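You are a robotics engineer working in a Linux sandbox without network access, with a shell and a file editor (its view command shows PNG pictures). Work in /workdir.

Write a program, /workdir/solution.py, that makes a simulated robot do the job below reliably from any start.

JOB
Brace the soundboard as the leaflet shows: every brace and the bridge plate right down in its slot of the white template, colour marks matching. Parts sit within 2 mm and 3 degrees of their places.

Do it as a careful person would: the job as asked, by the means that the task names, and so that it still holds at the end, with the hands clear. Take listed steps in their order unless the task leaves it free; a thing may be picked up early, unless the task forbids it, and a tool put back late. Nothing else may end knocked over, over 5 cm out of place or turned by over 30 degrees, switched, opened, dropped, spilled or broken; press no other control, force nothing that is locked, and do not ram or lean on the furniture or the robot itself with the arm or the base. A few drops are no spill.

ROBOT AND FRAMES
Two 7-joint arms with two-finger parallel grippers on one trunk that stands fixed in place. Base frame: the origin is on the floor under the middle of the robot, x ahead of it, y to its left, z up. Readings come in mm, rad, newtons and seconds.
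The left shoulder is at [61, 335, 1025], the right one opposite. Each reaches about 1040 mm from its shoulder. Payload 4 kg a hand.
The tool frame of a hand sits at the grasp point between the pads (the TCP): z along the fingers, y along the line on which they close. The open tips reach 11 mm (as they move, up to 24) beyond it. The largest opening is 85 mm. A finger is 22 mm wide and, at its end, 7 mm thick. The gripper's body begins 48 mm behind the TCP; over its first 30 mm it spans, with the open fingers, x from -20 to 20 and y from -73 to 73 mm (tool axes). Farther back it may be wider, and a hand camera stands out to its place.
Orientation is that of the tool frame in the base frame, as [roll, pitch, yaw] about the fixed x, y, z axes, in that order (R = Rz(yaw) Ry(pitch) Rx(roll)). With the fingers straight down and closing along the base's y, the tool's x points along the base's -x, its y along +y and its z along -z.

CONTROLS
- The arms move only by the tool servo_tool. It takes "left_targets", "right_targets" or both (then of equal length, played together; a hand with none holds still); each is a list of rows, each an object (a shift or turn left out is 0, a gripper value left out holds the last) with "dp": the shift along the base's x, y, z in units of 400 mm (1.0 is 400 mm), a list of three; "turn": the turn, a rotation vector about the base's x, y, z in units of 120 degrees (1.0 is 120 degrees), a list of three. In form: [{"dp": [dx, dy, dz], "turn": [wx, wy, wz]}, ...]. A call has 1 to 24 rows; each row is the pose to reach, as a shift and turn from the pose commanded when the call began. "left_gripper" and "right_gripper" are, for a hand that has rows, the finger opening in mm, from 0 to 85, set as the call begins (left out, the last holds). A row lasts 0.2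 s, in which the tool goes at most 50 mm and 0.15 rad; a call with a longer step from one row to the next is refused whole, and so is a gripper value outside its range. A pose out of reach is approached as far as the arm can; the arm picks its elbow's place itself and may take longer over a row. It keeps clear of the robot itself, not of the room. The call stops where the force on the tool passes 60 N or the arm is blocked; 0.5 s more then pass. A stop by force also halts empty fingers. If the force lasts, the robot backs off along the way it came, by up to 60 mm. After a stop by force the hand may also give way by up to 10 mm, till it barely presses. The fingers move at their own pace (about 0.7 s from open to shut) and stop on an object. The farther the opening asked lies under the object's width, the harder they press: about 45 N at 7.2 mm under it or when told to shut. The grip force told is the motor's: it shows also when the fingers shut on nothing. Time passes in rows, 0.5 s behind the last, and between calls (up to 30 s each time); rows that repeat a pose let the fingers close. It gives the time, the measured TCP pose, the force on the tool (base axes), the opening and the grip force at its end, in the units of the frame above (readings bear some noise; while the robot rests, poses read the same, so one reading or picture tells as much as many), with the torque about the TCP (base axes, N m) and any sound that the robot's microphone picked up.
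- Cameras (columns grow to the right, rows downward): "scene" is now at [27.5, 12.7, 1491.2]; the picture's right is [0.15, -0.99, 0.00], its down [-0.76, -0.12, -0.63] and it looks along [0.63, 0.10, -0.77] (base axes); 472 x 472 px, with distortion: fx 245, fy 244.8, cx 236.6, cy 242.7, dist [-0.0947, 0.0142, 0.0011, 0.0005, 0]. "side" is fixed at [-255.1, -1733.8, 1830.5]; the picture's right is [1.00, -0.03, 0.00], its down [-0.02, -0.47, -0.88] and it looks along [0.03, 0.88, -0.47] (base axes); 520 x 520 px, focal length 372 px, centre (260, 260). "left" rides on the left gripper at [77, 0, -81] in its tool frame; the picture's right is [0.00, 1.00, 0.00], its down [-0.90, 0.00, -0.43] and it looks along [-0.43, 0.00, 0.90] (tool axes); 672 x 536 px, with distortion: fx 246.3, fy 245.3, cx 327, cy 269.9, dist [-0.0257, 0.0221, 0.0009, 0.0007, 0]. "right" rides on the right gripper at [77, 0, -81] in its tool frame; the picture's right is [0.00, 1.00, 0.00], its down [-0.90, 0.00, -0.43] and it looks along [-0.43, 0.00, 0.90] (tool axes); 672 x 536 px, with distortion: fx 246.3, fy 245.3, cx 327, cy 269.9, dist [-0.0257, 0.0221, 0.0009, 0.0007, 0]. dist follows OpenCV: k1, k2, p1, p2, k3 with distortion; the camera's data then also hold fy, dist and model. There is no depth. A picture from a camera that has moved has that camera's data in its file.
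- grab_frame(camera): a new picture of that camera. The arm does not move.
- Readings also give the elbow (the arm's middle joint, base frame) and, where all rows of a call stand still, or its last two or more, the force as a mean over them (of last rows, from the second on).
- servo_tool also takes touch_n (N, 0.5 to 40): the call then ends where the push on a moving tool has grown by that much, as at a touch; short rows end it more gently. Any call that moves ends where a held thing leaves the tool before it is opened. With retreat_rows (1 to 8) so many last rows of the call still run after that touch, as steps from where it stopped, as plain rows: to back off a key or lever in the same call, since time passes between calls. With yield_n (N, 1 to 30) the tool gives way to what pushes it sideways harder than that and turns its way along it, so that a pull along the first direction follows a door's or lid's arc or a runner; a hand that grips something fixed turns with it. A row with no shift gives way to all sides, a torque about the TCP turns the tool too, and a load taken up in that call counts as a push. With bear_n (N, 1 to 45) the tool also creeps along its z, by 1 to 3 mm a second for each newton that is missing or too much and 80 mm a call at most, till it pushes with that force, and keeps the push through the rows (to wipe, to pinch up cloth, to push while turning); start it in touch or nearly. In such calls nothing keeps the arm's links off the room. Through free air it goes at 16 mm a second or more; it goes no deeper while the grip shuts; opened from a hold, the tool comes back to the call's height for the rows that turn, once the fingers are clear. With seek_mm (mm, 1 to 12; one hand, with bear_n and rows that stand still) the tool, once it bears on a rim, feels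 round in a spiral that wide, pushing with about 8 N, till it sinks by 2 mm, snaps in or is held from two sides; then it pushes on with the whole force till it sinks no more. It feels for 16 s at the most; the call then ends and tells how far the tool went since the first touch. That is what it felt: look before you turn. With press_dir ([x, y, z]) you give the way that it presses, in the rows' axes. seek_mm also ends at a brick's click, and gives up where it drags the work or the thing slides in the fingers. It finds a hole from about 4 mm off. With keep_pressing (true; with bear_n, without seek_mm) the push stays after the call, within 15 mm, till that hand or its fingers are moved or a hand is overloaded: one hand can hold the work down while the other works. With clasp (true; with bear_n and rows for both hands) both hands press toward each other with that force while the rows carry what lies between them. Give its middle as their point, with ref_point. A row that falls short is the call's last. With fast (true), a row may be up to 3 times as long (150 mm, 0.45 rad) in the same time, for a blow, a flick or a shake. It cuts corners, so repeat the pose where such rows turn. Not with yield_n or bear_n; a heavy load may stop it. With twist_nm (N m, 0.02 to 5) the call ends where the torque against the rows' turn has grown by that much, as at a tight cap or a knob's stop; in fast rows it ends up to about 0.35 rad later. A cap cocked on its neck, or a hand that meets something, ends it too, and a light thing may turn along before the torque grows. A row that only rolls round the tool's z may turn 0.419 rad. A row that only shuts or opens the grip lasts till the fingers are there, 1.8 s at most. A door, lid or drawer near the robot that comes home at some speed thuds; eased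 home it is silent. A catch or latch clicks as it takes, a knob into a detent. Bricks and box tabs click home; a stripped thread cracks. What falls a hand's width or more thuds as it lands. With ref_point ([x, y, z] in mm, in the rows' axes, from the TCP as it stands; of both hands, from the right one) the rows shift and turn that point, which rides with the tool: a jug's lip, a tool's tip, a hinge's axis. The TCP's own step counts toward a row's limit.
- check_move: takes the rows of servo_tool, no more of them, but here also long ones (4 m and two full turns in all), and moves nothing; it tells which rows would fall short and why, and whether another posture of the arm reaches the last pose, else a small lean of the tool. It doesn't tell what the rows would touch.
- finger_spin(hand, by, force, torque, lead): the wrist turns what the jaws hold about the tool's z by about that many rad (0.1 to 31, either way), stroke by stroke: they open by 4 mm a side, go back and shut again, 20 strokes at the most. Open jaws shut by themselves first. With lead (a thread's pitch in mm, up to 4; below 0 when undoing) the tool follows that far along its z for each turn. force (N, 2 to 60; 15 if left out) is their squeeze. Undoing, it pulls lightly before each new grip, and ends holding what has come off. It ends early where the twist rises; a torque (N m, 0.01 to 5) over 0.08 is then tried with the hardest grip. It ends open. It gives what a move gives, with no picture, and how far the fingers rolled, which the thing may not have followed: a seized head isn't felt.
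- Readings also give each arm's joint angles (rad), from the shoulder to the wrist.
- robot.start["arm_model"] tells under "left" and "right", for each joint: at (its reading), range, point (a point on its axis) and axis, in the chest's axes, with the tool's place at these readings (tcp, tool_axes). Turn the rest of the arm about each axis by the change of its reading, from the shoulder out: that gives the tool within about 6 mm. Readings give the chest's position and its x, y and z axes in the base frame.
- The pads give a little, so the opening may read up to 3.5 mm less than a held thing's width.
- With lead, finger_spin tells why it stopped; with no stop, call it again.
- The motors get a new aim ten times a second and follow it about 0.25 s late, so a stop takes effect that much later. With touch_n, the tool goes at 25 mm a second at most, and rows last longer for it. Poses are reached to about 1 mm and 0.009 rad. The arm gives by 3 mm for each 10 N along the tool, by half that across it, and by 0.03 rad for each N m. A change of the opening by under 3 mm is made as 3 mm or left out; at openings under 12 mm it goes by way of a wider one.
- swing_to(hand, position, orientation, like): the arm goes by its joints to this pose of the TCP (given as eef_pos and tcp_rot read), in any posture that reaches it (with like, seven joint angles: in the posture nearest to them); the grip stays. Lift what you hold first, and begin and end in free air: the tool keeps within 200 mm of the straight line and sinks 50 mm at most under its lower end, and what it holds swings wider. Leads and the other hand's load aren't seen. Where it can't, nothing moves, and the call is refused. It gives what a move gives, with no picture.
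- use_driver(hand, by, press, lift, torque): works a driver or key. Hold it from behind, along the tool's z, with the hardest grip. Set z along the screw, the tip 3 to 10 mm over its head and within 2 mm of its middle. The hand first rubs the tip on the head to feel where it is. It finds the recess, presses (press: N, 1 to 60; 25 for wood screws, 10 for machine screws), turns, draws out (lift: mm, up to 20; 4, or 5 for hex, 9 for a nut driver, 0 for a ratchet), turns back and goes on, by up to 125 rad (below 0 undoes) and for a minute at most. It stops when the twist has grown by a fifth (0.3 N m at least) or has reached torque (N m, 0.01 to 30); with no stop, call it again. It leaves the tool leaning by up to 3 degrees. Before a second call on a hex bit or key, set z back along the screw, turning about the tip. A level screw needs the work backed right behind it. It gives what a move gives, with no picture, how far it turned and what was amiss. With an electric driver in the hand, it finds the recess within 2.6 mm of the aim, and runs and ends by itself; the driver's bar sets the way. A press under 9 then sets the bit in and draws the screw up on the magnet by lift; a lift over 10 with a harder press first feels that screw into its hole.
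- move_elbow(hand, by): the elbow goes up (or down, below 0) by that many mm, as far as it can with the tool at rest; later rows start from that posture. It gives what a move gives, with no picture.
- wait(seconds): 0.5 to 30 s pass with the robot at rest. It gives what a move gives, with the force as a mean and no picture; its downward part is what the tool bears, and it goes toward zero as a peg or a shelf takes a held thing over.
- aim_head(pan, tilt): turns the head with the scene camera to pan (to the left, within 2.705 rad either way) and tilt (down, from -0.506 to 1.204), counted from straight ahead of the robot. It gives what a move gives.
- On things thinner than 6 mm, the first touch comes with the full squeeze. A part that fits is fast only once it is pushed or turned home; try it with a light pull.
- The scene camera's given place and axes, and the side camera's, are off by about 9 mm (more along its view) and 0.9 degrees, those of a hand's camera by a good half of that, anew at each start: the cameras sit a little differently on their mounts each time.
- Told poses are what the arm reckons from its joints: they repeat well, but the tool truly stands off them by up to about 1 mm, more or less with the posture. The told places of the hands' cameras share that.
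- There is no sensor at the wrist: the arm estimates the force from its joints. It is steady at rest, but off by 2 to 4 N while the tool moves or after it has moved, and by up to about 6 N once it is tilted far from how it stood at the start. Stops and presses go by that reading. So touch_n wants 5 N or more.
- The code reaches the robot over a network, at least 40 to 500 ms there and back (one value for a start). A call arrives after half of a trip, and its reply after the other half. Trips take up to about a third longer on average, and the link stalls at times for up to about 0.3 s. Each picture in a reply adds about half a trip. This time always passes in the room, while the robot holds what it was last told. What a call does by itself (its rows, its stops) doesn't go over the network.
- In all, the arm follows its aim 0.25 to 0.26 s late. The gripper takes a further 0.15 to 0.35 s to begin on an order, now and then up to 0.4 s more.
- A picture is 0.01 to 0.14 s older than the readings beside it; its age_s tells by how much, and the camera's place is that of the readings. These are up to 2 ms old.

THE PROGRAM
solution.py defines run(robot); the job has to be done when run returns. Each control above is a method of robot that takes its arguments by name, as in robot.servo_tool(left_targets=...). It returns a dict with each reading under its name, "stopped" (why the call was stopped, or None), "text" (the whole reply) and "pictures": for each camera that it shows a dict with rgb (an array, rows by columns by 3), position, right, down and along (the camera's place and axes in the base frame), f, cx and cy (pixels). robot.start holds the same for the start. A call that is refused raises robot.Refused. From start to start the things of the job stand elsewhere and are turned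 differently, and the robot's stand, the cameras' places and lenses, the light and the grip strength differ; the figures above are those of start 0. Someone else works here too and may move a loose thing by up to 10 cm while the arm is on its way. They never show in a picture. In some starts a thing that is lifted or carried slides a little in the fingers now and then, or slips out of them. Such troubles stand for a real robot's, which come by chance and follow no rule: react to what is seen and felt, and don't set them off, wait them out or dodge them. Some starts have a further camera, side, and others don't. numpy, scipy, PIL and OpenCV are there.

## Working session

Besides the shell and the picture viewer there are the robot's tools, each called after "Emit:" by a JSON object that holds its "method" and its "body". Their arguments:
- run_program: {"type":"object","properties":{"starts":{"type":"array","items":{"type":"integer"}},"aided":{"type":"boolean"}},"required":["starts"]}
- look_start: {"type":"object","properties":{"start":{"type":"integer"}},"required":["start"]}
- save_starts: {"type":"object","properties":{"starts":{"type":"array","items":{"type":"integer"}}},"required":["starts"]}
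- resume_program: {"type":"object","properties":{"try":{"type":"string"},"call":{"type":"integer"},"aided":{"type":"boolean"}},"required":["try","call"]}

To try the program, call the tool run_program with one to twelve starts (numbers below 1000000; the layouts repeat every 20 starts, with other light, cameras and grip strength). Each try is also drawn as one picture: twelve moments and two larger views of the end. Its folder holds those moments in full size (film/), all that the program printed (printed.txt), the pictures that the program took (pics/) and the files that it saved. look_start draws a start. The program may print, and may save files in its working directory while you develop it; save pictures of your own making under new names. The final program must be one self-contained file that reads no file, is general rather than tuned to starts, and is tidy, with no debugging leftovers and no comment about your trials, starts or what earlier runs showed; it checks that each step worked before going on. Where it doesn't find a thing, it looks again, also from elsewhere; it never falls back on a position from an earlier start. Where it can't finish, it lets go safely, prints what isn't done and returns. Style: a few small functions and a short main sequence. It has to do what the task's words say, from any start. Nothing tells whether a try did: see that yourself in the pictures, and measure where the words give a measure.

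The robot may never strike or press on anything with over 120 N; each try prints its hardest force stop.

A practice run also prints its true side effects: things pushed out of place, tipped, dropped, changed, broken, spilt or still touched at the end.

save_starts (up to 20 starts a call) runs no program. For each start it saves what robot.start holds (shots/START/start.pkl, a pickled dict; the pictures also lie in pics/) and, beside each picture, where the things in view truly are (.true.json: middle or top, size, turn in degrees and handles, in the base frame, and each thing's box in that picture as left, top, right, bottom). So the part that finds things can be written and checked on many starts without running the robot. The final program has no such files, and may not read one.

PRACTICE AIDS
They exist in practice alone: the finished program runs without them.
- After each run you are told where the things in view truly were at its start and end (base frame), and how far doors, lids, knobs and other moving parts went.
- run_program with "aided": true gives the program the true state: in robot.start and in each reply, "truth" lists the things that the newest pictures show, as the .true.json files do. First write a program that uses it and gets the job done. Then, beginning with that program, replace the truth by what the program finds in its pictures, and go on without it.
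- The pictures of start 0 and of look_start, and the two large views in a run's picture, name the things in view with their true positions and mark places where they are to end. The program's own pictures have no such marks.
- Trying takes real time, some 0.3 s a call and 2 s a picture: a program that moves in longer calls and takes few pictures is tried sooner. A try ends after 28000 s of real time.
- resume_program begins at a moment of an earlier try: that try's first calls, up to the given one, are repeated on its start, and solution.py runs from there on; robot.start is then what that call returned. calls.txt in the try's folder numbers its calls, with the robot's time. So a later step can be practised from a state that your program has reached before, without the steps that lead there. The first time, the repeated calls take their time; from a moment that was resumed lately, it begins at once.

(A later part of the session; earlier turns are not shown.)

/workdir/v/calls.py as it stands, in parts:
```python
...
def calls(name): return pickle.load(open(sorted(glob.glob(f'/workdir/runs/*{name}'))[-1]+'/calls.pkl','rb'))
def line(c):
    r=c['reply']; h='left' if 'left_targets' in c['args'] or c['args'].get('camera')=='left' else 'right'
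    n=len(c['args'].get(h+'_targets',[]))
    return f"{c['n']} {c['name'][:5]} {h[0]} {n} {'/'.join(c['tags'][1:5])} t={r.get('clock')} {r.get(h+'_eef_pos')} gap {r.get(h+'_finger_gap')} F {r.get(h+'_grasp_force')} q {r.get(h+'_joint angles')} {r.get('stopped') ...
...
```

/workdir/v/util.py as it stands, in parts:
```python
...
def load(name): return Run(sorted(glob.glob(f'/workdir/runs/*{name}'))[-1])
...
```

```bash
cd /workdir && cat src/60_job.py; cat sab.py dbg.py mk.sh
```

```text
# ---------------------------------------------------------------- planning a grip

Grip = namedtuple("Grip", "cost hand tool opening")


def tips_on(part, along=0.0, turn=0.0, pitch=0.0):
    """The hand's pose in the part's frame; the camera is on the part's -x side unless turned."""
    tips = at(-np.clip(40 * pitch, -8, 8), 0, part.bite + 11 * abs(np.sin(pitch)), pitch=pitch)
    return at(along, yaw=turn) @ tips @ at(z=FINGER_TIP) @ DOWN


def fingertip(tool):
    """How high the lower corner of the fingertips is."""
    return moved(tool, [(-11, 0, FINGER_TIP), (11, 0, FINGER_TIP)])[:, 2].min()


def headroom(bench, thing, tool, opening):
    """By how much the fingers, opened that far around the thing, clear whatever else is under them."""
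    outside = (0, 0), (3.5, 0), (7, 0), (11, 10), (16, 22)
    points = moved(tool, [(x, side * (opening / 2 + y), FINGER_TIP - back)
                          for x, side, (y, back) in product((-11, -5.5, 0, 5.5, 11), (1, -1), outside)])
    return (points[:, 2] - bench.ground(points, thing)).min()


def approaches(bench, hands, thing, offsets=(0,)):
    """The ways in which a hand reaches the part, at these offsets along it; upright and clear of the leaflet is best."""
    for hand, along, turn, pitch in product(hands, offsets, (0, np.pi), np.radians(np.arange(-40, 46, 5))):
        tool = tips_on(thing.part, along, turn, pitch)
        if hand.reaches(thing.pose @ tool):
            ahead = moved(thing.pose @ tool, CAMERA)[0] - bench.board[0, 3]
            cost = 400 * abs(pitch) + 3 * max(ahead - 130, 0) + abs(along) + 0.5 * hand.stretch(thing.pose @ tool)[0]
            yield Grip(cost, hand, tool, 0)


def grips(bench, hands, thing, offsets=(0,)):
    """The approaches that leave room for the open fingers, lifted as far as that takes."""
    part, pose = thing
    for (cost, hand, tool, _), slack in product(approaches(bench, hands, thing, offsets), (12, 6)):
        lift = max(0.6 - headroom(bench, thing, pose @ tool, part.width + slack), 0)
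        if part.bite + lift < part.height - 1.8:
            yield Grip(cost + 30 * lift + 60 * (slack < 12), hand, raised(tool, lift), part.width + slack)


def insertions(bench, hands, thing):
    """The ways to take a part that stands properly straight to an empty slot: cost, grip, slot number and seat."""
    part = thing.part
    if part is PLATE or part is part.kind and bench.on_table(thing.pose):
        for grip, (index, seat) in product(grips(bench, hands, thing), bench.seats(part)):
            camera, other = moved(grip.tool, CAMERA), hands[grip.hand is hands[0]]
            if grip.hand.reaches(bench.board @ seat @ grip.tool) and (part.mark is None or camera[0] < 0):
                outside = np.linalg.norm(moved(seat, camera)[:2])
                yield grip.cost + 0.3 * outside - 0.4 * other.stretch(bench.board @ seat @ DOWN)[0], grip, index, seat


def cheapest(options):
    return min(options, key=lambda option: option[0], default=None)


def roomier(bench, thing):
    """The nearest pose to which the part can slide and where the fingers have room for it."""
    part, pose = thing
    foot = np.array(list(product(np.linspace(-0.5, 0.5, 15) * part.length, (-part.width / 2, part.width / 2), [0])))
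    for x, y in sorted(product(range(-48, 49, 4), repeat=2), key=lambda shift: np.hypot(shift[0], 2 * shift[1])):
        way = np.vstack([moved(pose, foot + np.array([x, y, 0]) * share) for share in (0.5, 0.75, 1)])
        if (bench.ground(way, thing) < way[:, 2] + 3).all():
            if min(headroom(bench, thing, pose @ at(x, y) @ tips_on(part, along), part.width + 14) for along in (-13, 13)) > -2:
                return pose @ at(x, y)
    raise Trouble(f"there is no room to grip the {part.name}")


def free_spots(bench, part):
    """Places on the table beside the board where the part can stand well clear of everything."""
    around = list(product(np.linspace(-0.5, 0.5, 31) * (part.length + 40), np.arange(-25, 26, 5), [0]))
    for x, y, yaw in product((-140, -70, 0, 70), range(-400, 401, 20), (0, np.pi / 2)):
        pose = at(bench.board[0, 3] + x, bench.board[1, 3] + y, bench.table, yaw)
        points = moved(pose, around)
        inside = np.abs(points[:, :2] - bench.board[:2, 3]).max(axis=0) < (190, 440)
        if inside.all() and bench.ground(points).max() < bench.table + 1:
            yield pose


def offset(part, pose, goal):
    """How far the part's foot is, at the most, from standing right over the goal."""
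    return np.abs(moved(inverse(goal) @ pose, part.footprint) - part.footprint)[:, :2].max()


# ---------------------------------------------------------------- the job

class Job:
    """Both hands at the bench; `hand` is the one at work."""

    def __init__(self, robot):
        self.hands = Hand(robot, "right"), Hand(robot, "left")
        self.hand, self.bench = self.hands[0], None

    def other(self):
        return self.hands[self.hand is self.hands[0]]

    def use(self, hand):
        self.hand = hand
        self.other().park()

    def travel(self, goal, height, gap=None, radius=100):
        """Move over the work, keeping what the hand sweeps through clear of the leaflet behind the board."""
        board = self.bench.board
        self.hand.travel(goal, board[2, 3] + height, gap, board[0, 3] + 175 - max(radius, 100))

    def get_ready(self):
        for hand in self.hands:
            self.use(hand)
            board = calibrate(hand, self.bench.board if self.bench else find_board(hand))
            self.bench = self.bench or Bench(board)
            self.bench.loose += self.survey(dict(JOB), board[:3, 3] + (30, 350 * hand.side + 15, 0), 270, False)

    def survey(self, kinds, middle, height, fallen=True):
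        """Look at the bench around this point for parts of these kinds that are not known so far."""
        bench = self.bench
        middle = np.array([min(middle[0], bench.board[0, 3] + 110), middle[1], bench.table])
        self.use(min(self.hands, key=lambda hand: np.linalg.norm(middle - hand.shoulder) - 100 * (hand is self.hand)))
        hand, views = self.hand, []
        for ahead, aside in ((50, 20), (-50, 20), (0, -50))[:2 + fallen]:
            self.travel(hand.vantage(middle + (ahead, aside * hand.side, 0), height, np.pi / 2 * hand.side), 120, gap=0)
            views.append(hand.look())
        things = spot(views, middle, bench, kinds, fallen)
        note(things=[(t.part.name, t.part.frame, t.pose) for t in things], middle=middle, board=bench.board, filled=list(bench.filled), trays=[t.pose for t in bench.trays], loose=[(t.part.name, t.part.frame, t.pose) for t in bench.loose], kinds=[k.name for k in kinds])
        log("survey", hand.name, middle, [(t.part.name[:7] + "" + "~" * (t.part is not t.part.kind), *t.pose[:3, 3].round().astype(int).tolist()) for t in things] if fallen else len(things))
        bench.trays = [Thing(TRAY, raised(pose, -TRAY_HEIGHT)) for part, pose in things if bench.on_tray(part, pose)] or bench.trays
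        return things

    def find(self, part):
        """The loose parts of this kind. Missing ones are searched for, first where the hand was last."""
        def known():
            return [thing for thing in bench.loose if thing.part.kind is part]

        bench = self.bench
        areas = [(self.hand.tool[:3, 3], 210), (bench.board[:3, 3], 240)]
        areas += [(bench.board[:3, 3] + (x, y * side, 0), height) for x, y, height in ((30, 350, 270), (-90, 230, 200))
                  for side in (self.hand.side, -self.hand.side)]
        while areas and (missing := len(bench.empty(part)) - len(known())) > 0:
            for _, pose in self.survey([part], *areas.pop(0))[:missing]:
                bench.loose += [one for one in self.survey([part], pose[:3, 3], 160) if close(one.pose, pose, 30, 4)][:1]
        if not known():
            raise Trouble(f"the {part.name} was not found")
        return known()

    def locate(self, thing, grip):
        """Look at the part from ever closer; returns its pose, with the open fingers right over it."""
        (part, pose), hand, views = thing, self.hand, []
        spread = np.array(self.bench.freedom(part, pose))
        self.travel(hand.vantage(pose[:3, 3], 130, heading(pose @ grip.tool)), 90, grip.opening)
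        for scale, reaches in ((1, (8, 6, 4, 3, 2, 2)), (0.5, (6, 4, 3, 2, 2))):
            views.append(hand.look())
            pose, share, _ = fit(part, pose, views, spread * scale, reaches)
            note(part=part.name, frame=part.frame, pose=pose, share=share)
            log("  see %.2f" % share, _six(inverse(thing.pose) @ pose), end="")
            if share < part.clear:
                raise Trouble(f"the {part.name} is no longer where it was seen")
            hand.go(raised(pose @ grip.tool, part.height + 12))
        if part is PLATE:
            hand.set_gap(0)
            if not hand.feel_down(25):
                raise Trouble(f"the {part.name} was not felt")
            felt = (hand.tool - pose @ grip.tool)[2, 3] + fingertip(grip.tool) - part.height
            hand.go(raised(pose @ grip.tool, part.height + 12))
            hand.set_gap(grip.opening)
            pose = fit(part, raised(pose, felt), views, spread * (0.5, 0.5, 0.02, 0.5, 0.5, 0.5))[0]
        return pose

    def take_up(self, thing, grip):
        """Begin to work on this part: from here on it is not known where it is. Returns the hand."""
        self.use(grip.hand)
        self.bench.loose = [one for one in self.bench.loose if one is not thing]
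        return grip.hand

    def pick(self, thing, grip):
        """Take the part; returns the hand's pose in the part's frame."""
        part, hand = thing.part, self.take_up(thing, grip)
        pose = self.locate(thing, grip)
        hand.go(pose @ grip.tool, step=6)
        hand.grip(part)
        view = hand.look()
        check_grip(hand, part)
        gripped, share, _ = fit(part, pose, [view], (0.3, 2, 0.1, 0.01, 0.002, 0.02))
        note(part=part.name, frame=part.frame, pose=gripped, share=share)
        log("\n ", part.name, hand.name, "grip %.2f z %.1f gap %.1f F %.0f" % (share, pose[2, 3], hand.gap, hand.squeeze), _six(inverse(pose) @ gripped)[[0, 1, 5]], _six(inverse(gripped @ grip.tool) @ hand.tool))
        return inverse(gripped) @ hand.tool

    def hover(self, part, held, seat):
        """Bring the held part close over its slot; returns `held` as it is now, for the part may have slid."""
        hand, bench = self.hand, self.bench
        for _ in range(3):
            goal = bench.board @ seat
            self.travel(raised(goal @ held, SLOT_DEPTH + 20), held[2, 3] + 20, radius=part.length / 2)
            view = self.sight_board()
            if close(goal, bench.board @ seat, 5, 0.03):
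                break
        check_grip(hand, part)
        expected = hand.tool @ inverse(held)
        pose, share, _ = fit(part, expected, [view], (1, 0.03, 2, 0.001, 0.004, 0.0005), (8, 6, 4, 3, 2, 2))
        note(part=part.name, frame=part.frame, pose=pose, share=share)
        log("  held %.2f" % share, _six(inverse(expected) @ pose))
        if share > part.clear and (pose - expected)[2, 3] < -1.5:
            held = inverse(pose) @ hand.tool
        height = max(6.5 if part is BLUE else 3, 1.5 - fingertip(held))
        hand.go(raised(bench.board @ seat @ held, SLOT_DEPTH + height), step=6)
        self.sight_board()
        return held

    def sight_board(self):
        view = self.hand.look()
        board = see_board(view, self.bench.board)
        note(board=board)
        if board is None:
            raise Trouble("the board is not to be seen")
        self.bench.board = board
        return view

    def lower_plate(self, held, goal):
        """Steer the plate right over its slot, as low as the fingertips allow; it drops in when they open."""
        hand, height = self.hand, SLOT_DEPTH + 1 - min(fingertip(held), 0)
        aim = raised(goal @ held, height)
        for _ in range(12):
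            hand.play([goal @ at(1, 1, 2, 0.02) @ inverse(goal) @ aim] * 2 + [aim])
            hand.rest()
            error = inverse(goal) @ hand.tool @ inverse(held)
            log("   plate", _six(error))
            if offset(PLATE, error, np.eye(4)) < 0.35:
                break
            aim = goal @ at(-0.6 * error[0, 3], -0.6 * error[1, 3], 0, -0.6 * heading(error)) @ inverse(goal) @ aim

    def lower_brace(self, part, held, goal):
        """Set the brace down, and feel about with it until it sinks into the slot."""
        hand = self.hand
        hand.play(hand.path(raised(goal @ held, -3), wrapped(heading(goal @ held) - heading(hand.aim)), 1.5), touch_n=12)
        for along, across in ((1.8, 1.2), (2.6, 1.5), (3.4, 1.8)):
            hand.rest()
            height = (inverse(goal) @ hand.tool @ inverse(held))[2, 3]
            log("   down", _six(inverse(goal) @ hand.tool @ inverse(held)))
            if height < 2.0:
                break
            hand.play([goal @ at(along * np.sin(0.66 * row), across * np.sin(1.65 * row), height - 5,
                                 across / (part.length / 2) * np.sin(0.99 * row)) @ held for row in range(20)])

    def press_home(self, part, held, seat):
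        """Press on the released part with the shut fingers, rubbing it in if need be, and feel that it is right down."""
        hand = self.hand
        hand.go(raised(self.bench.board @ seat @ held, part.height - fingertip(held) + 15), step=10)
        view = self.sight_board()
        goal = self.bench.board @ seat
        pose, share, _ = fit(part, goal, [view], (2, 2, 0.1, 0.01, 0.001, 0.02))
        note(part=part.name, frame=part.frame, pose=pose, share=share)
        top = raised(held, part.height - fingertip(held))
        hand.play([raised(goal @ top, 12)] * 4, 0)
        for along, across in ((2, 1.2), (3.5, 2.5), (0, 0)):
            hand.go(raised(goal @ top, 7), step=4)
            touched = hand.feel_down(14)
            hand.rest()
            height = (hand.tool - goal @ top)[2, 3]
            log("  released %.2f" % share, _six(inverse(goal) @ pose), "felt %.2f" % height)
            if not touched or height < 0.9 or height > 5 or not along:
                break
            hand.play([goal @ at(along * np.sin(0.66 * row), across * np.sin(1.65 * row) * (part is PLATE), height - 2.5) @ top
                       for row in range(20)])
        hand.go(raised(goal @ top, 15), step=10)
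        if not touched or not -2.5 < height < 0.9:
            raise Trouble(f"the {part.name} is not right down in its slot")

    def insert(self, thing, grip, seat):
        part = thing.part
        held = self.hover(part, self.pick(thing, grip), seat)
        if part is PLATE:
            self.lower_plate(held, self.bench.board @ seat)
        else:
            self.lower_brace(part, held, self.bench.board @ seat)
        self.hand.set_gap(part.width + 7)
        self.press_home(part, held, seat)

    def hand_over(self, shape, held):
        """Pass a brace that was taken on its side to the other hand, which gets it the right way up."""
        part, giver, taker = shape.kind, self.hand, self.other()
        held = inverse(shape.frame) @ held
        side, along = np.sign(held[1, 3]), held[0, 3]
        pose = at(*self.bench.board[:3, 3] + (-20, 0, 60), np.pi * (side != giver.side), roll=side * np.pi / 4)
        taken = tips_on(part, along - 26 * np.sign(along), np.pi * (side == giver.side))
        self.travel(pose @ held, 85, radius=part.length / 2)
        taker.travel(pose @ raised(taken, 120), 900, part.width + 14)
        taker.go(pose @ raised(taken, 30), step=20)
        taker.look()
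        taker.go(pose @ taken, step=8)
        taker.grip(part)
        taker.look()
        check_grip(taker, part)
        giver.set_gap(shape.width + 14)
        giver.go(giver.aim @ at(z=-100), step=15)
        self.use(taker)
        return taken

    def lay_out(self, thing):
        """Stand a part that is not fit to go straight to its slot on a free spot of the table."""
        bench, shape, part = self.bench, thing.part, thing.part.kind
        offsets = [x for x in range(-104, 105, 13) if abs(x) < shape.roof[0, 0] + 4 and (x or shape is part)]
        grip = cheapest(grips(bench, self.hands, thing, offsets))
        if grip is None:
            return self.drag(thing, roomier(bench, thing))
        held = self.pick(thing, grip)
        self.hand.go(raised(self.hand.aim, 25))
        if shape is not part:
            held = self.hand_over(shape, held)
        spots = [spot @ at(yaw=turn) for spot in free_spots(bench, part) for turn in (0, np.pi)]
        spots.sort(key=lambda spot: np.linalg.norm((spot - self.hand.aim)[:3, 3]) + 40 * abs(self.hand.twist(spot @ held)))
        for spot in spots:
            if self.hand.reaches(spot @ held) and any(insertions(bench, self.hands, Thing(part, spot))):
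                self.travel(raised(spot @ held, 10), held[2, 3] + 30, radius=part.length / 2)
                self.hand.feel_down(20)
                self.hand.set_gap(part.width + 12)
                self.hand.go(raised(self.hand.aim, 30))
                log("  laid out", spot[:3, 3])
                return bench.loose.append(Thing(part, spot))
        raise Trouble(f"there is no free place for the {part.name}")

    def drag(self, thing, goal):
        """Slide the part toward `goal` under the shut fingertips; returns how the hand stood to it."""
        (part, pose), grip = thing, cheapest(approaches(self.bench, self.hands, thing))
        if grip is None:
            raise Trouble(f"the {part.name} is out of reach")
        hand, turn = self.take_up(thing, grip), wrapped(heading(goal) - heading(pose))
        log("  drag", _six(inverse(pose) @ goal))
        self.travel(raised(pose @ grip.tool, part.height - part.bite + 12), 70, gap=0)
        hand.feel_down(20)
        hand.play(hand.path(at(*goal[:2, 3], -2, turn) @ at(*-pose[:2, 3]) @ hand.aim, turn, 2))
        hand.go(raised(hand.aim, 20))
        return grip.tool

    def work_on(self, part, patient):
        """Take the next step toward filling a slot for this kind of part; returns the slot's number once it is filled."""
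        bench, plans = self.bench, []
        for thing in self.find(part):
            for index, seat in bench.seats(part):
                if patient and thing.part is part and offset(part, thing.pose, bench.board @ seat) < (5 if part is PLATE else 2):
                    self.press_home(part, self.drag(thing, bench.board @ seat), seat)
                    return index
            plan = cheapest(insertions(bench, self.hands, thing))
            if plan is None:
                return self.lay_out(thing)
            plans.append((plan[0] - 100 * (plan[1].hand is self.hand), thing, *plan[1:]))
        _, thing, grip, index, seat = cheapest(plans)
        self.insert(thing, grip, seat)
        return index

    def fit_part(self, part):
        """Put one part of this kind into a slot, setting right whatever goes wrong on the way."""
        for attempt in range(12):
            try:
                index = self.work_on(part, attempt % 2 == 1)
                if index is not None:
                    return self.bench.filled.append(index)
            except Trouble as trouble:
                print(f"{part.name}: {trouble}"[:90])
                log("TROUBLE", trouble)
                self.hand.let_go()
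        raise Trouble(f"the {part.name} would not go in")


def check_grip(hand, part):
    if not -2.5 < hand.gap - part.width < 1.5:
        raise Trouble(f"the {part.name} is not between the fingers")


def run(robot):
    job = Job(robot)
    job.get_ready()
    for part, _ in JOB:
        job.fit_part(part)
    for hand in job.hands:
        hand.park()


import random as _random
_SAB = dict(p=0.55, left=5, lying=0.5)
_go = Hand.go
def _go2(self, goal, gap=None, step=45.0):
    f = _sys._getframe(1); tags = []
    while f: tags.append(f.f_code.co_name); f = f.f_back
    far = np.linalg.norm((goal - self.aim)[:2, 3]) > 100
    if "hover" in tags and far and _SAB["left"] > 0 and _random.random() < _SAB["p"]:
        _SAB["left"] -= 1
        share = _random.uniform(0.05, 0.9); width = self.gap
        turn = wrapped(heading(goal) - heading(self.aim))
        if abs(turn) < 1.6 and abs(self.joints[6] - self.side * turn) < 2.6:
            path = self.path(goal, turn, 20); k = int(share * len(path))
            self.play(path[:k + 1])
            if _random.random() < _SAB["lying"] and width < 20:
                _go(self, raised(self.aim, 12) @ at(roll=_random.choice((-.62, .62))))
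                self.set_gap(width + 10); _go(self, raised(path[k], 15))
            else:
                self.play(path[k:k + 4], width + 10)
            self.set_gap(width - 4)
            raise Trouble("SABOTAGE")
        _SAB["left"] += 1
    return _go(self, goal, gap, step)
Hand.go = _go2


# ---- practice wrapper
import pickle as _pickle, sys as _sys, traceback as _tb
np.set_printoptions(precision=2, suppress=True, linewidth=200)
_LOG = []
def _six(p): return np.r_[p[:3, 3], 1000 * Rotation.from_matrix(p[:3, :3]).as_rotvec()]
_look = Hand.look
def _look2(self):
    self.read(self.robot.wait(seconds=0.5))
    pic = self.robot.grab_frame(camera=self.name)
    truth = pic.get("truth"); pic = pic["pictures"][self.name]
    f = _sys._getframe(1); tags = []
    while f and len(tags) < 4:
        if not f.f_code.co_name.startswith("_"): tags.append(f.f_code.co_name)
        f = f.f_back
    _LOG.append(dict(hand=self.name, pic={k: v for k, v in pic.items() if k != "rgb"}, mount=self.mount, tool=self.tool,
                     gap=self.gap, tags=tags, truth=truth, notes={}, call=len(_CALLS)))
    v = View(pic, self.mount, self.tool, self.gap); v.index = len(_LOG) - 1
    return v
Hand.look = _look2
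def note(**k): _LOG[-1]["notes"].update(k)
def log(*a, **k):
    with open('log.txt', 'a') as f: print(*a, **k, file=f)
_run = run
class _Proxy:
    def __init__(self, robot): self._robot, self.start, self.Refused, self.n = robot, robot.start, robot.Refused, 0
    def __getattr__(self, name):
        def call(**k):
            r = getattr(self._robot, name)(**k); self.n += 1
            f = _sys._getframe(1); tags = []
            while f and len(tags) < 6:
                if not f.f_code.co_name.startswith("_"): tags.append(f.f_code.co_name)
                f = f.f_back
            _CALLS.append(dict(n=self.n, name=name, args=k, tags=tags, reply={a: b for a, b in r.items() if a != "pictures"}))
            return r
        return call
_CALLS = []
def run(robot):
    try: _run(_Proxy(robot))
    except Exception: _tb.print_exc(file=_sys.stdout)
    finally: _pickle.dump(_LOG, open("views.pkl", "wb")); _pickle.dump(_CALLS, open("calls.pkl", "wb"))
#!/bin/sh
cd /workdir; cat src/*.py > lib.py; cat src/*.py $1 dbg.py > solution.py; python -c "import solution"
```

```bash
cd /workdir && ls runs | tail -5 && cat v/calls.py && cat v/sum.py && cat v/show.py | head -60 && cat ed.py
```

```text
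020_start41
020_start46
020_start55
021_start41
021_start55
from util import *
def calls(name): return pickle.load(open(sorted(glob.glob(f'/workdir/runs/*{name}'))[-1]+'/calls.pkl','rb'))
def line(c):
    r=c['reply']; h='left' if 'left_targets' in c['args'] or c['args'].get('camera')=='left' else 'right'
    n=len(c['args'].get(h+'_targets',[]))
    return f"{c['n']} {c['name'][:5]} {h[0]} {n} {'/'.join(c['tags'][1:5])} t={r.get('clock')} {r.get(h+'_eef_pos')} gap {r.get(h+'_finger_gap')} F {r.get(h+'_grasp_force')} q {r.get(h+'_joint angles')} {r.get('stopped')}"
if __name__=='__main__':
    C=calls(sys.argv[1])
    for c in C[int(sys.argv[2]):int(sys.argv[3]) if len(sys.argv)>3 else None]: print(line(c))
import sys,glob,re
for d in sorted(glob.glob(f'/workdir/runs/{int(sys.argv[1]):03d}_*{sys.argv[2] if len(sys.argv)>2 else ""}')):
    print('==',d[-12:]); out=[]
    for l in open(d+'/log.txt'):
        l=l.strip()
        if l.startswith('survey'): m=re.match(r'survey (\w)\w+ \[.*?\] (.*)',l); out.append('S'+m[1]+re.sub(r"[' ]|\[\(|\)\]",'',m[2]))
        elif 'TROUBLE' in l: out.append(' '.join(re.findall(r'see (\S+)',l))+' !!'+l.split('TROUBLE ')[1][:70]+'\n  ')
        elif ' grip ' in l: m=re.match(r'(\w+ \w)\w* \w* ?(left|right) grip (\S+) z (\S+)',l); out.append(f'G({m[1]} {m[2][0]} z{m[4][:3]})')
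        elif l.startswith('down'): out.append('d'+l.replace('[',' ').split()[3])
        elif 'felt' in l: out.append('f'+l.split()[-1]+';')
        elif l.startswith(('laid','drag','over')): out.append(l.split()[0].upper())
    print('  ',' '.join(out))
from util import *
PARTS={p.name:p for p,_ in JOB}
def shape(name,frame):
    p=PARTS[name]
    return p if frame is None or frame[2,2]>.5 else p.lying(int(np.sign(frame[2,1])))
def overlay(r,i,s=1,crop=False):
    e=r.log[i]; n=e['notes']; v=r.view(i); im=cv2.resize(bgr(v),None,fx=s,fy=s,interpolation=cv2.INTER_CUBIC)
    if n.get('board') is not None and not crop and 'things' not in n: im=draw(v,TEMPLATE,n['board'],s,False,im)
    for name,frame,pose in n.get('things',[]): im=draw(v,shape(name,frame),pose,s,False,im)
    if 'pose' in n: im=draw(v,shape(n['part'],n.get('frame')),n['pose'],s,crop,im)
    im=np.ascontiguousarray(im); cv2.putText(im,str(i%len(r.log)),(3,14),0,.5,(255,255,255),1); return im
if __name__=='__main__':
    r=load(sys.argv[1]); a=sys.argv[2:]
    if not a: print(' '.join(f"{i}:{e['tags'][0][:4]}{'/'+e['notes']['part'][:7] if 'part' in e['notes'] else ''}" for i,e in enumerate(r.log)))
    else:
        crop=a[0]=='c'; sheet([overlay(r,int(i),2 if crop else 1,crop) for i in a[crop:]])
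def sub(f,*pairs):
    s=open(f).read()
    for a,b in pairs:
        assert s.count(a)==1,(f,a,s.count(a)); s=s.replace(a,b)
    open(f,'w').write(s)
def between(f,a,b,new):
    s=open(f).read(); i=s.index(a); j=s.index(b,i) if b else len(s); open(f,'w').write(s[:i]+new+s[j:])
G,V,D,H,S,J=['/workdir/src/'+n+'.py' for n in ('10_geometry','20_vision','30_detect','40_hand','50_setup','60_job')]
```

View /workdir/start0/pics/000_scene.png

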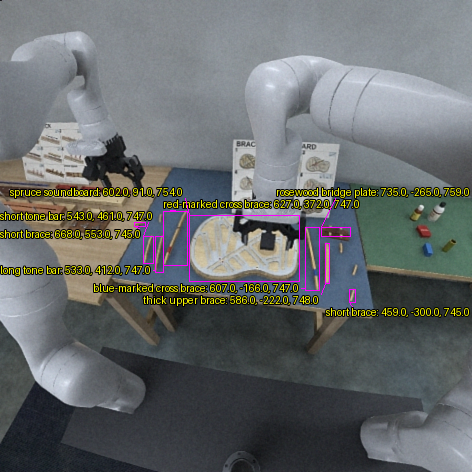

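```bash
cd /workdir/v && python - <<'E'
from calls import *
C=calls('021_start41')
for i,c in enumerate(C):
    if 'hand_over' in c['tags'] or 'lay_out' in c['tags'] and 'pick' not in c['tags']:
        if 'hand_over' in c['tags']: print(line(c)); print('   ',c['reply']['text'][:300].replace('\n',' | '))
        k=i
hs=[i for i,c in enumerate(C) if 'hand_over' in c['tags']]
print(line(C[hs[0]-1]))
print(C[hs[-1]]['reply']['left_tcp_rot'], C[hs[-1]]['args']['left_targets'][-1])
print(C[hs[-1]]['reply']['text'])
E
```

```text
501 servo l 1 go/travel/travel/hand_over t=919.5 [451.4, -12.7, 851.5] gap 11.2 F 40.6 q [0.513, 0.73, -0.152, 1.48, -0.115, 0.981, 1.932] None
    clock: 919.5 | left_eef_pos: [451.4, -12.7, 851.5] | left_tcp_rot: [-3.122, -0.199, -2.496] | left_contact_force: [-1.3, -0.8, -1.7] | left_wrist_torque: [0.13, -0.12, -0.06] | left_finger_gap: 11.2 | left_grasp_force: 40.6 | left_joint angles: [0.513, 0.73, -0.152, 1.48, -0.115, 0.981, 1.932] | left_elbow: [306.0,
502 servo l 16 go/travel/travel/hand_over t=923.6 [446.4, 94.4, 851.8] gap 11.2 F 40.5 q [-0.642, 0.977, -1.059, 2.136, 0.169, 0.18, 2.862] None
    clock: 923.6 | left_eef_pos: [446.4, 94.4, 851.8] | left_tcp_rot: [-2.346, 0.059, -3.06] | left_contact_force: [-0.7, -0.1, -1.0] | left_wrist_torque: [-0.13, -0.24, -0.08] | left_finger_gap: 11.2 | left_grasp_force: 40.5 | left_joint angles: [-0.642, 0.977, -1.059, 2.136, 0.169, 0.18, 2.862] | left_elbow: [332.1, 
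503 servo l 1 go/travel/travel/hand_over t=924.8 [446.3, 94.1, 847.1] gap 11.2 F 40.5 q [-0.635, 0.984, -1.049, 2.138, 0.175, 0.169, 2.864] None
    clock: 924.8 | left_eef_pos: [446.3, 94.1, 847.1] | left_tcp_rot: [-2.347, 0.058, -3.059] | left_contact_force: [-0.5, -0.7, -1.5] | left_wrist_torque: [-0.2, -0.13, 0.05] | left_finger_gap: 11.2 | left_grasp_force: 40.5 | left_joint angles: [-0.635, 0.984, -1.049, 2.138, 0.175, 0.169, 2.864] | left_elbow: [335.0, 
504 servo r 20 go/travel/hand_over/lay_out t=930.5 [418.2, -92.5, 940.9] gap 20.0 F 0.0 q [0.412, 0.456, 0.408, 1.936, -0.949, 1.168, 0.747] None
    clock: 930.5 | left_eef_pos: [446.3, 94.2, 847.3] | left_tcp_rot: [-2.347, 0.058, -3.058] | left_contact_force: [-1.2, 0.0, -1.3] | left_wrist_torque: [-0.2, -0.15, 0.07] | left_finger_gap: 11.2 | left_grasp_force: 40.5 | left_joint angles: [-0.635, 0.984, -1.051, 2.14, 0.175, 0.169, 2.864] | left_elbow: [334.1, 54
505 servo r 3 go/travel/hand_over/lay_out t=932.1 [421.1, -22.3, 929.9] gap 20.0 F 0.2 q [0.48, 0.466, 0.323, 2.056, -1.253, 0.977, 0.744] None
    clock: 932.1 | left_eef_pos: [446.3, 94.1, 847.3] | left_tcp_rot: [-2.347, 0.058, -3.059] | left_contact_force: [0.0, -0.3, -1.1] | left_wrist_torque: [-0.13, -0.04, -0.07] | left_finger_gap: 11.2 | left_grasp_force: 41.4 | left_joint angles: [-0.635, 0.984, -1.051, 2.138, 0.175, 0.169, 2.864] | left_elbow: [334.9,
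506 servo r 5 go/hand_over/lay_out/work_on t=934.2 [420.6, 41.3, 867.2] gap 20.0 F 0.0 q [0.578, 0.635, 0.253, 2.039, -1.497, 0.862, 0.885] None
    clock: 934.2 | left_eef_pos: [446.4, 94.2, 847.3] | left_tcp_rot: [-2.347, 0.058, -3.058] | left_contact_force: [-0.8, -0.1, -1.6] | left_wrist_torque: [-0.23, -0.09, 0.0] | left_finger_gap: 11.2 | left_grasp_force: 40.7 | left_joint angles: [-0.635, 0.984, -1.049, 2.138, 0.175, 0.169, 2.862] | left_elbow: [334.1, 
507 wait r 0 lay_out/work_on/fit_part/run t=935.8 [420.7, 41.0, 867.4] gap 20.0 F 0.0 q [0.578, 0.634, 0.253, 2.04, -1.499, 0.86, 0.887] None
    clock: 935.8 | left_eef_pos: [446.4, 94.2, 847.3] | left_tcp_rot: [-2.347, 0.058, -3.058] | left_contact_force: [-0.8, -0.2, -1.5] | left_mean force: [-0.82, -0.15, -1.56] | left_wrist_torque: [-0.23, -0.1, 0.01] | left_finger_gap: 11.2 | left_grasp_force: 41.1 | left_joint angles: [-0.635, 0.984, -1.051, 2.138, 0.
508 grab_ r 0 lay_out/work_on/fit_part/run t=None None gap None F None q None None
    taken
509 servo r 4 go/hand_over/lay_out/work_on t=938.4 [421.0, 62.5, 846.2] gap 20.0 F 0.1 q [0.604, 0.693, 0.225, 2.018, -1.574, 0.829, 0.927] None
    clock: 938.4 | left_eef_pos: [446.4, 94.2, 847.3] | left_tcp_rot: [-2.347, 0.058, -3.058] | left_contact_force: [-0.9, -0.2, -1.6] | left_wrist_torque: [-0.25, -0.11, 0.02] | left_finger_gap: 11.2 | left_grasp_force: 40.9 | left_joint angles: [-0.635, 0.984, -1.051, 2.138, 0.175, 0.169, 2.862] | left_elbow: [334.0,
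510 servo r 1 set_gap/grip/hand_over/lay_out t=940.0 [420.8, 62.4, 846.2] gap 6.4 F 39.9 q [0.604, 0.693, 0.225, 2.019, -1.574, 0.829, 0.93] None
    clock: 940.0 | left_eef_pos: [446.4, 93.9, 847.2] | left_tcp_rot: [-2.347, 0.058, -3.059] | left_contact_force: [-0.2, -0.6, -1.8] | left_mean force: [-0.54, -0.31, -1.65] | left_wrist_torque: [-0.23, -0.01, 0.01] | left_finger_gap: 11.2 | left_grasp_force: 40.5 | left_joint angles: [-0.634, 0.984, -1.049, 2.138, 0
511 wait r 0 lay_out/work_on/fit_part/run t=941.5 [420.8, 62.3, 846.1] gap 6.4 F 40.0 q [0.604, 0.695, 0.225, 2.018, -1.573, 0.831, 0.929] None
    clock: 941.5 | left_eef_pos: [446.4, 93.8, 847.1] | left_tcp_rot: [-2.347, 0.058, -3.059] | left_contact_force: [-0.2, -1.0, -2.2] | left_mean force: [-0.18, -0.95, -2.15] | left_wrist_torque: [-0.28, -0.04, 0.03] | left_finger_gap: 11.2 | left_grasp_force: 40.7 | left_joint angles: [-0.634, 0.984, -1.049, 2.138, 0
512 grab_ r 0 lay_out/work_on/fit_part/run t=None None gap None F None q None None
    taken
513 servo l 1 set_gap/hand_over/lay_out/work_on t=943.9 [446.4, 93.9, 847.0] gap 24.8 F 0.0 q [-0.634, 0.984, -1.049, 2.138, 0.175, 0.169, 2.862] None
    clock: 943.9 | left_eef_pos: [446.4, 93.9, 847.0] | left_tcp_rot: [-2.347, 0.058, -3.059] | left_contact_force: [-0.3, 0.2, -1.6] | left_mean force: [-0.32, -0.28, -1.86] | left_wrist_torque: [-0.24, -0.04, 0.03] | left_finger_gap: 24.8 | left_grasp_force: 0.0 | left_joint angles: [-0.634, 0.984, -1.049, 2.138, 0.1
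514 servo l 20 go/hand_over/lay_out/work_on t=949.0 [445.3, 101.8, 854.4] gap 24.8 F 0.0 q [-0.271, 0.721, -0.796, 2.51, -0.14, -0.648, 2.375] None
    clock: 949.0 | left_eef_pos: [445.3, 101.8, 854.4] | left_tcp_rot: [-2.346, 0.054, -2.407] | left_contact_force: [-0.1, -2.0, -1.8] | left_wrist_torque: [0.02, -0.2, 0.11] | left_finger_gap: 24.8 | left_grasp_force: 0.0 | left_joint angles: [-0.271, 0.721, -0.796, 2.51, -0.14, -0.648, 2.375] | left_elbow: [322.8, 4
515 servo l 20 go/hand_over/lay_out/work_on t=951.7 [447.0, 102.7, 857.1] gap 24.8 F 0.1 q [-0.354, 1.25, -1.492, 2.531, -0.88, -1.346, 3.007] None
    clock: 951.7 | left_eef_pos: [447.0, 102.7, 857.1] | left_tcp_rot: [-2.353, 0.053, -2.213] | left_contact_force: [-0.4, 1.2, -1.1] | left_wrist_torque: [-0.19, -0.2, -0.04] | left_finger_gap: 24.8 | left_grasp_force: 0.1 | left_joint angles: [-0.354, 1.25, -1.492, 2.531, -0.88, -1.346, 3.007] | left_elbow: [429.0, 
500 servo l 1 go/lay_out/work_on/fit_part t=918.3 [450.9, -12.7, 810.3] gap 11.2 F 40.7 q [0.517, 0.791, -0.145, 1.515, -0.12, 0.888, 1.953] None
[-2.353, 0.053, -2.213] {'dp': [-0.002467889328740256, 0.018427519962164532, 0.01823470408542164], 'turn': [-1.897767488846706e-17, 1.1860290322823864e-17, 0.31250000000000006]}
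clock: 951.7
left_eef_pos: [447.0, 102.7, 857.1]
left_tcp_rot: [-2.353, 0.053, -2.213]
left_contact_force: [-0.4, 1.2, -1.1]
left_wrist_torque: [-0.19, -0.2, -0.04]
left_finger_gap: 24.8
left_grasp_force: 0.1
left_joint angles: [-0.354, 1.25, -1.492, 2.531, -0.88, -1.346, 3.007]
left_elbow: [429.0, 477.9, 1163.1]
left hand out of reach, approached as far as the arm can: row 7 (row 7: joint 4 at its end (1 is at the shoulder); short by 3.0 mm and 0.035 rad)
right_eef_pos: [421.1, 62.0, 845.9]
right_tcp_rot: [-2.358, 0.0, 0.005]
right_contact_force: [-1.7, -0.1, 1.6]
right_wrist_torque: [-0.07, -0.33, -0.14]
right_finger_gap: 6.4
right_grasp_force: 40.1
right_joint angles: [0.604, 0.693, 0.225, 2.019, -1.574, 0.829, 0.929]
right_elbow: [286.0, -180.8, 1347.1]
left joints allow a turn about the tool's z of: [0.349, -6.283]
chest position: [0.1, -0.1, 1024.8]
chest axes: [[1.0, 0.0, 0.0], [0.0, 1.0, 0.0], [0.0, 0.0, 1.0]]
head pan, tilt: [0.176, 1.192]
```

```bash
cd /workdir && python - <<'E'
import pickle,glob
s=pickle.load(open(sorted(glob.glob('shots/*/start.pkl'))[0],'rb'))
import numpy as np
np.set_printoptions(precision=3,suppress=True)
am=s['arm_model']
for k,v in am['left'].items():
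    print(k,v if not isinstance(v,list) else '')
    if isinstance(v,list):
        for j in v: print('   ',j)
E
ls v; cat v/util.py
```

```text
at 
    0.22777
    0.35168
    0.62238
    1.34617
    -0.20176
    1.50849
    -2.76582
range 
    [-3.05433, 3.05433]
    [-2.19911, 2.19911]
    [-3.05433, 3.05433]
    [0.03491, 2.53073]
    [-3.05433, 3.05433]
    [-2.04204, 2.04204]
    [-3.05433, 3.05433]
point 
    [60.0, 330.0, -128.4]
    [61.2, 335.2, 0.0]
    [133.3, 325.1, 197.5]
    [206.1, 302.9, 393.7]
    [401.6, 373.8, 379.1]
    [499.9, 412.7, 372.4]
    [499.7, 412.5, 204.9]
axis 
    [0.0, 0.0, -1.0]
    [0.2259, 0.9742, 0.0]
    [0.3356, -0.0778, 0.9388]
    [-0.3496, 0.9151, 0.2008]
    [0.9275, 0.3683, -0.0638]
    [-0.369, 0.9294, 0.0009]
    [-0.0018, 0.0002, -1.0]
slides 
    False
    False
    False
    False
    False
    False
    False
tcp 
    499.5
    412.6
    62.9
tool_axes 
    [-1.0, -0.0021, 0.0018]
    [-0.0021, 1.0, 0.0002]
    [-0.0018, 0.0002, -1.0]
a.png
b.png
calls.py
cam.py
carry.py
carry2.py
leaf_003.png
leaf_010.png
leaf_013.png
lg.py
m1.pkl
m2.pkl
m3.pkl
m4.pkl
model1.py
model2.py
model3.py
model4.py
model5.py
mosaic.npy
mountR.pkl
outline.txt
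reach.py
resurvey.py
scenes_a.png
scenes_b.png
show.py
sum.py
t1.py
t10.py
t11.py
t12.py
t13.py
t14.py
t15.py
t16.py
t17.py
t18.py
t19.py
t2.py
t20.py
t21.py
t22.py
t23.py
t24.py
t3.py
t4.py
t5.py
t6.py
t7.py
t8.py
t9.py
truths.py
util.py
import sys,pickle,glob,json,os
sys.path.insert(0,'/workdir')
from lib import *
from PIL import Image
np.set_printoptions(precision=2,suppress=True,linewidth=200)
def six(p): return np.r_[p[:3,3],1000*Rotation.from_matrix(p[:3,:3]).as_rotvec()]
def rundir(n): return glob.glob(f'/workdir/runs/{n:03d}_*') if isinstance(n,int) else glob.glob(f'/workdir/runs/*{n}')[-1:]
class Run:
    def __init__(s,d):
        s.d=d; s.log=pickle.load(open(d+'/views.pkl','rb'))
        s.files=sorted([f for f in glob.glob(d+'/pics/*.png') if not os.path.basename(f).startswith('000')],key=lambda f:int(os.path.basename(f).split('_')[0]))
        if len(s.files)!=len(s.log): print('mismatch',len(s.files),len(s.log))
        s.start=int(d.split('start')[-1].split('_')[0])
    def view(s,i,mount=None):
        e=s.log[i]; pic=dict(e['pic'],rgb=np.array(Image.open(s.files[i]).convert('RGB')))
        v=View(pic,e['mount'] if mount is None else mount,e['tool'],e['gap']); v.index=i; return v
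    def list(s):
        for i,e in enumerate(s.log): print(i,os.path.basename(s.files[i]),e['tags'],e['tool'][:3,3],round(np.degrees(heading(e['tool']))),e['gap'],list(e['notes']))
def load(name): return Run(sorted(glob.glob(f'/workdir/runs/*{name}'))[-1])
def layout(s):
    T={}
    for f in glob.glob(f'/workdir/shots/{s%20}/pics/*.true.json'):
        for t in json.load(open(f))['things']: T[(t['name'],tuple(t['centre']))]=t
    return list(T.values())
def bgr(v): return np.ascontiguousarray(v.rgb.astype(np.uint8)[...,::-1])
def draw(v,th,pose,s=3,crop=True,im=None):
    E=v.find_edges(th,pose,2); P,w=E.points,E.trust; q=v.pixels(moved(pose,P))
    if im is None: im=cv2.resize(bgr(v),None,fx=s,fy=s,interpolation=cv2.INTER_CUBIC)
    for a,ww in zip(q,w): cv2.circle(im,tuple(np.int32((a+.5)*s)),1,(0,255,0) if ww>.2 else (0,0,255),-1)
    if not crop or not len(q): return im
    lo=np.int32(np.maximum(q.min(0)-14,0)*s); hi=np.int32((q.max(0)+14)*s); return im[lo[1]:hi[1],lo[0]:hi[0]]
def sheet(ims,fn='/workdir/v/a.png',W=1400):
    rows=[];x=0;cur=[]
    for i in ims:
        i=i[:,:W]
        if i.ndim==2: i=np.dstack([i]*3)
        if x+i.shape[1]>W: rows.append(cur);cur=[];x=0
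        cur.append(i);x+=i.shape[1]
    rows.append(cur); out=[]
    for r in rows:
        R=np.zeros((max(i.shape[0] for i in r),W,3),np.uint8);x=0
        for i in r: R[:i.shape[0],x:x+i.shape[1]]=np.clip(i,0,255);x+=i.shape[1]
        out.append(R)
    cv2.imwrite(fn,np.vstack(out))
NAMES={'red-m':RED,'blue-m':BLUE,'thick':THICK,'long t':LONG_BAR,'short t':SHORT_BAR,'short b':SHORT,'rosew':PLATE}
def part_of(t):
    for k,p in NAMES.items():
        if t['name'].startswith(k): return p
```

```bash
cd /workdir/v && cat resurvey.py && python sum.py 21 41 && python show.py 021_start41 | tr ' ' '\n' | grep surv | tr '\n' ' '
```

```text
from show import *
import lib
def setup(r,i):
    n=r.log[i]['notes']; bench=Bench(n['board']); bench.table=n['middle'][2]; bench.filled=n['filled']; bench.trays=[Thing(TRAY,p) for p in n['trays']]
    bench.loose=[Thing(shape(a,b),c) for a,b,c in n['loose']]
    return [r.view(k) for k in (i-2,i-1,i)],n['middle'],bench,[PARTS[k] for k in n['kinds']]
def surveys(r): return [i for i,e in enumerate(r.log) if 'things' in e['notes'] and 'find' in e['tags']]
if __name__=='__main__':
    r=load(sys.argv[1]); ims=[]
    for k in sys.argv[2:]:
        i=surveys(r)[int(k)]; views,mid,bench,kinds=setup(r,i); print('survey',k,'view',i,mid)
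        for part,rough in guesses(views,mid,bench,kinds,True):
            whole=any(v.shows(v.pixels(moved(rough,part.corners))).all() for v in views)
            for g in (rough,rough@at(yaw=np.pi)):
                if right_way_round(part,g,views):
                    p,s,e=fit(part,g,views,bench.freedom(part,g)); print('  ','~' if part is not part.kind else ' ',g[:3,3].round(),'%.0f %.2f'%(np.degrees(heading(g)),g[2,0]),whole,'%.2f %.2f'%(s,e),six(inverse(g)@p).round())
        c=np.r_[mid[:2],bench.table+36]; m=np.ma.array([likeness(v,c,bench) for v in views]).mean(axis=0).filled(0.3)[int(kinds[0] is PLATE)]
        ims+=[views[0].from_above(c,400,MAP_SCALE)[0][100:-100,100:-100,::-1],m[100:-100,100:-100]*255]
    sheet(ims,W=1130)
== /021_start41
   Sr6 Sl6 G(bridge p r z757) f-0.31; 1.00 0.48 !!the red cross brace is no longer where it was seen
   Slredcro,535,353,741 Slredcro,535,353,741 G(red c l z740) d2.03 d1.94 f-0.78; G(blue c r z740) d2.04 d1.84 f-0.47; G(thick u r z739) d2.43 d2.43 d2.43 f0.38; G(long t l z740) d4.1 d1.3 f-0.92; G(short t l z740) d0.88 f-0.70; G(short b l z740) d4.19 d1.19 f-0.69; G(short b l z740) d1.26 f-0.89; G(short b r z740) d1.17 f-0.20; G(short b r z740) d2.25 d2.15 d2.45 f-0.16; G(short b r z740)  !!SABOTAGE
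   Srshortb~,434,-26,766 Srshortb~,435,-26,765),(shortb,626,-296,751 G(short b l z764)  !!the left arm stopped: it fell short
   Sl[] Sl[] Sl[] Srshortb,866,-372,740 Sr[] Sl[] Sr[] G(short b l z740) d1.18 f-0.62; Sl[] Sl[] Sl[] Sr[] Sl[] Sr[]  !!the short brace was not found
   Srshortb,362,-140,741 Srshortb,362,-140,741 G(short b r z740) d1.53 f-0.53;
6:surv 7:surv 13:surv 14:surv 23:surv 24:surv 25:surv 26:surv 27:surv 28:surv 86:surv 87:surv 88:surv 89:surv 90:surv 91:surv 97:surv 98:surv 99:surv 100:surv 101:surv 102:surv 103:surv 104:surv 105:surv 106:surv 107:surv 108:surv 109:surv 110:surv 111:surv 112:surv 113:surv 114:surv 115:surv 116:surv 117:surv 124:surv 125:surv 126:surv 127:surv 128:surv 129:surv 130:surv 131:surv 132:surv 133:surv 134:surv 135:surv 136:surv 137:surv 138:surv 139:surv 140:surv 141:surv 142:surv 143:surv 144:surv 145:surv 146:surv 147:surv 
```

```bash
cd /workdir && ./mk.sh && cd v && python resurvey.py 021_start41 4 5 6 7 8 9 10 11
```

```text
survey 4 view 99 [447.5  101.8  740.12]
     [721. -31. 740.] 11 0.00 True 0.32 0.27 [  0.   0.  -0.  -0.  -0. -81.]
     [721. -31. 740.] -169 0.00 True 0.32 0.27 [ -0.  -0.  -0.   0.   0. -81.]
   ~ [721. -31. 740.] 11 0.00 True 0.22 0.15 [ -3.  -1.  -0.   0.  -0. -59.]
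   ~ [721. -31. 740.] -169 0.00 True 0.40 0.38 [ -3.  -2.   0.  -0.  -0. -84.]
survey 5 view 102 [451.81  81.95 740.12]
survey 6 view 105 [481.81 431.95 740.12]
     [588. 388. 751.] 54 0.00 True 1.00 0.94 [ -0.   0.  -9.   6.  37. -43.]
     [588. 388. 751.] -126 0.00 True 1.00 0.94 [  0.  -0.  -9.  -6. -37. -43.]
   ~ [588. 388. 751.] 54 0.00 True 0.69 0.73 [ -0.  -2.  -9.  -2.   1. -30.]
   ~ [588. 388. 751.] -126 0.00 True 0.62 0.61 [  0.  -2.  -6.  -5. -37. -35.]
     [583. 387. 751.] 54 0.00 True 1.00 0.94 [  3.  -3.  -9.   6.  38. -43.]
     [583. 387. 751.] -126 0.00 True 1.00 0.94 [ -3.   3.  -9.  -6. -38. -43.]
   ~ [583. 387. 751.] 54 0.00 True 0.69 0.73 [  3.  -5.  -9.  -2.   1. -30.]
   ~ [583. 387. 751.] -126 0.00 True 0.62 0.61 [ -3.   1.  -6.  -6. -41. -35.]
survey 7 view 108 [ 481.81 -268.05  740.12]
     [ 868. -374.  740.] 162 0.00 True 0.58 0.26 [  2.  -1.  -0.   0.   0. 298.]
     [ 868. -374.  740.] -18 0.00 True 0.58 0.26 [ -2.   1.  -0.  -0.  -0. 298.]
   ~ [ 868. -374.  740.] 162 0.00 True 0.33 0.17 [-11.  -1.   0.   0.   0. 116.]
   ~ [ 868. -374.  740.] -18 0.00 True 0.29 0.15 [ -2.   2.  -0.  -0.   0. 146.]
survey 8 view 111 [ 561.81 -372.25  740.12]
     [ 728. -632.  740.] 108 0.00 True 0.17 0.16 [ 3.  1. -0.  0. -0. -2.]
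     [ 728. -632.  740.] -72 0.00 True 0.17 0.16 [-3. -1. -0. -0.  0. -4.]
   ~ [ 728. -632.  740.] 108 0.00 True 0.29 0.19 [ 2. -2. -0.  0. -0.  8.]
   ~ [ 728. -632.  740.] -72 0.00 True 0.25 0.30 [  8.   1.   0.   0.   0. -29.]
survey 9 view 114 [361.81 311.95 740.12]
     [585. 386. 751.] 54 0.00 True 0.97 0.94 [  4.  -1. -12.   2.  26. -39.]
     [585. 386. 751.] -126 0.00 True 0.97 0.94 [ -4.   1. -12.  -2. -26. -39.]
   ~ [585. 386. 751.] 54 0.00 True 0.79 0.54 [  3.  -2. -11.   2. -40. -22.]
   ~ [585. 386. 751.] -126 0.00 True 0.61 0.44 [ -0.  -1.  -7.  -1. -52. -71.]
survey 10 view 117 [ 361.81 -148.05  740.12]
     [ 710. -369.  740.] 162 0.00 True 0.25 0.16 [ -5.  -0.   0.   0.  -0. 186.]
     [ 710. -369.  740.] -18 0.00 True 0.25 0.16 [  5.   0.   0.  -0.   0. 186.]
   ~ [ 710. -369.  740.] 162 0.00 True 0.15 0.17 [ -9.   3.   0.  -0.  -0. 112.]
   ~ [ 710. -369.  740.] -18 0.00 True 0.20 0.09 [ 1.  2.  0.  0. -0. 53.]
     [ 309. -353.  740.] 76 0.00 False 0.22 0.25 [ -2.  -1.   0.   0.   0. -14.]
     [ 309. -353.  740.] -104 0.00 False 0.19 0.25 [  2.   1.   0.  -0.  -0. -14.]
   ~ [ 309. -353.  740.] 76 0.00 False 0.10 0.19 [-1. -2.  0.  0.  0.  2.]
   ~ [ 309. -353.  740.] -104 0.00 False 0.25 0.21 [  1.  -2.   0.  -0.  -0. -14.]
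survey 11 view 126 [380.9   95.2  740.12]
```

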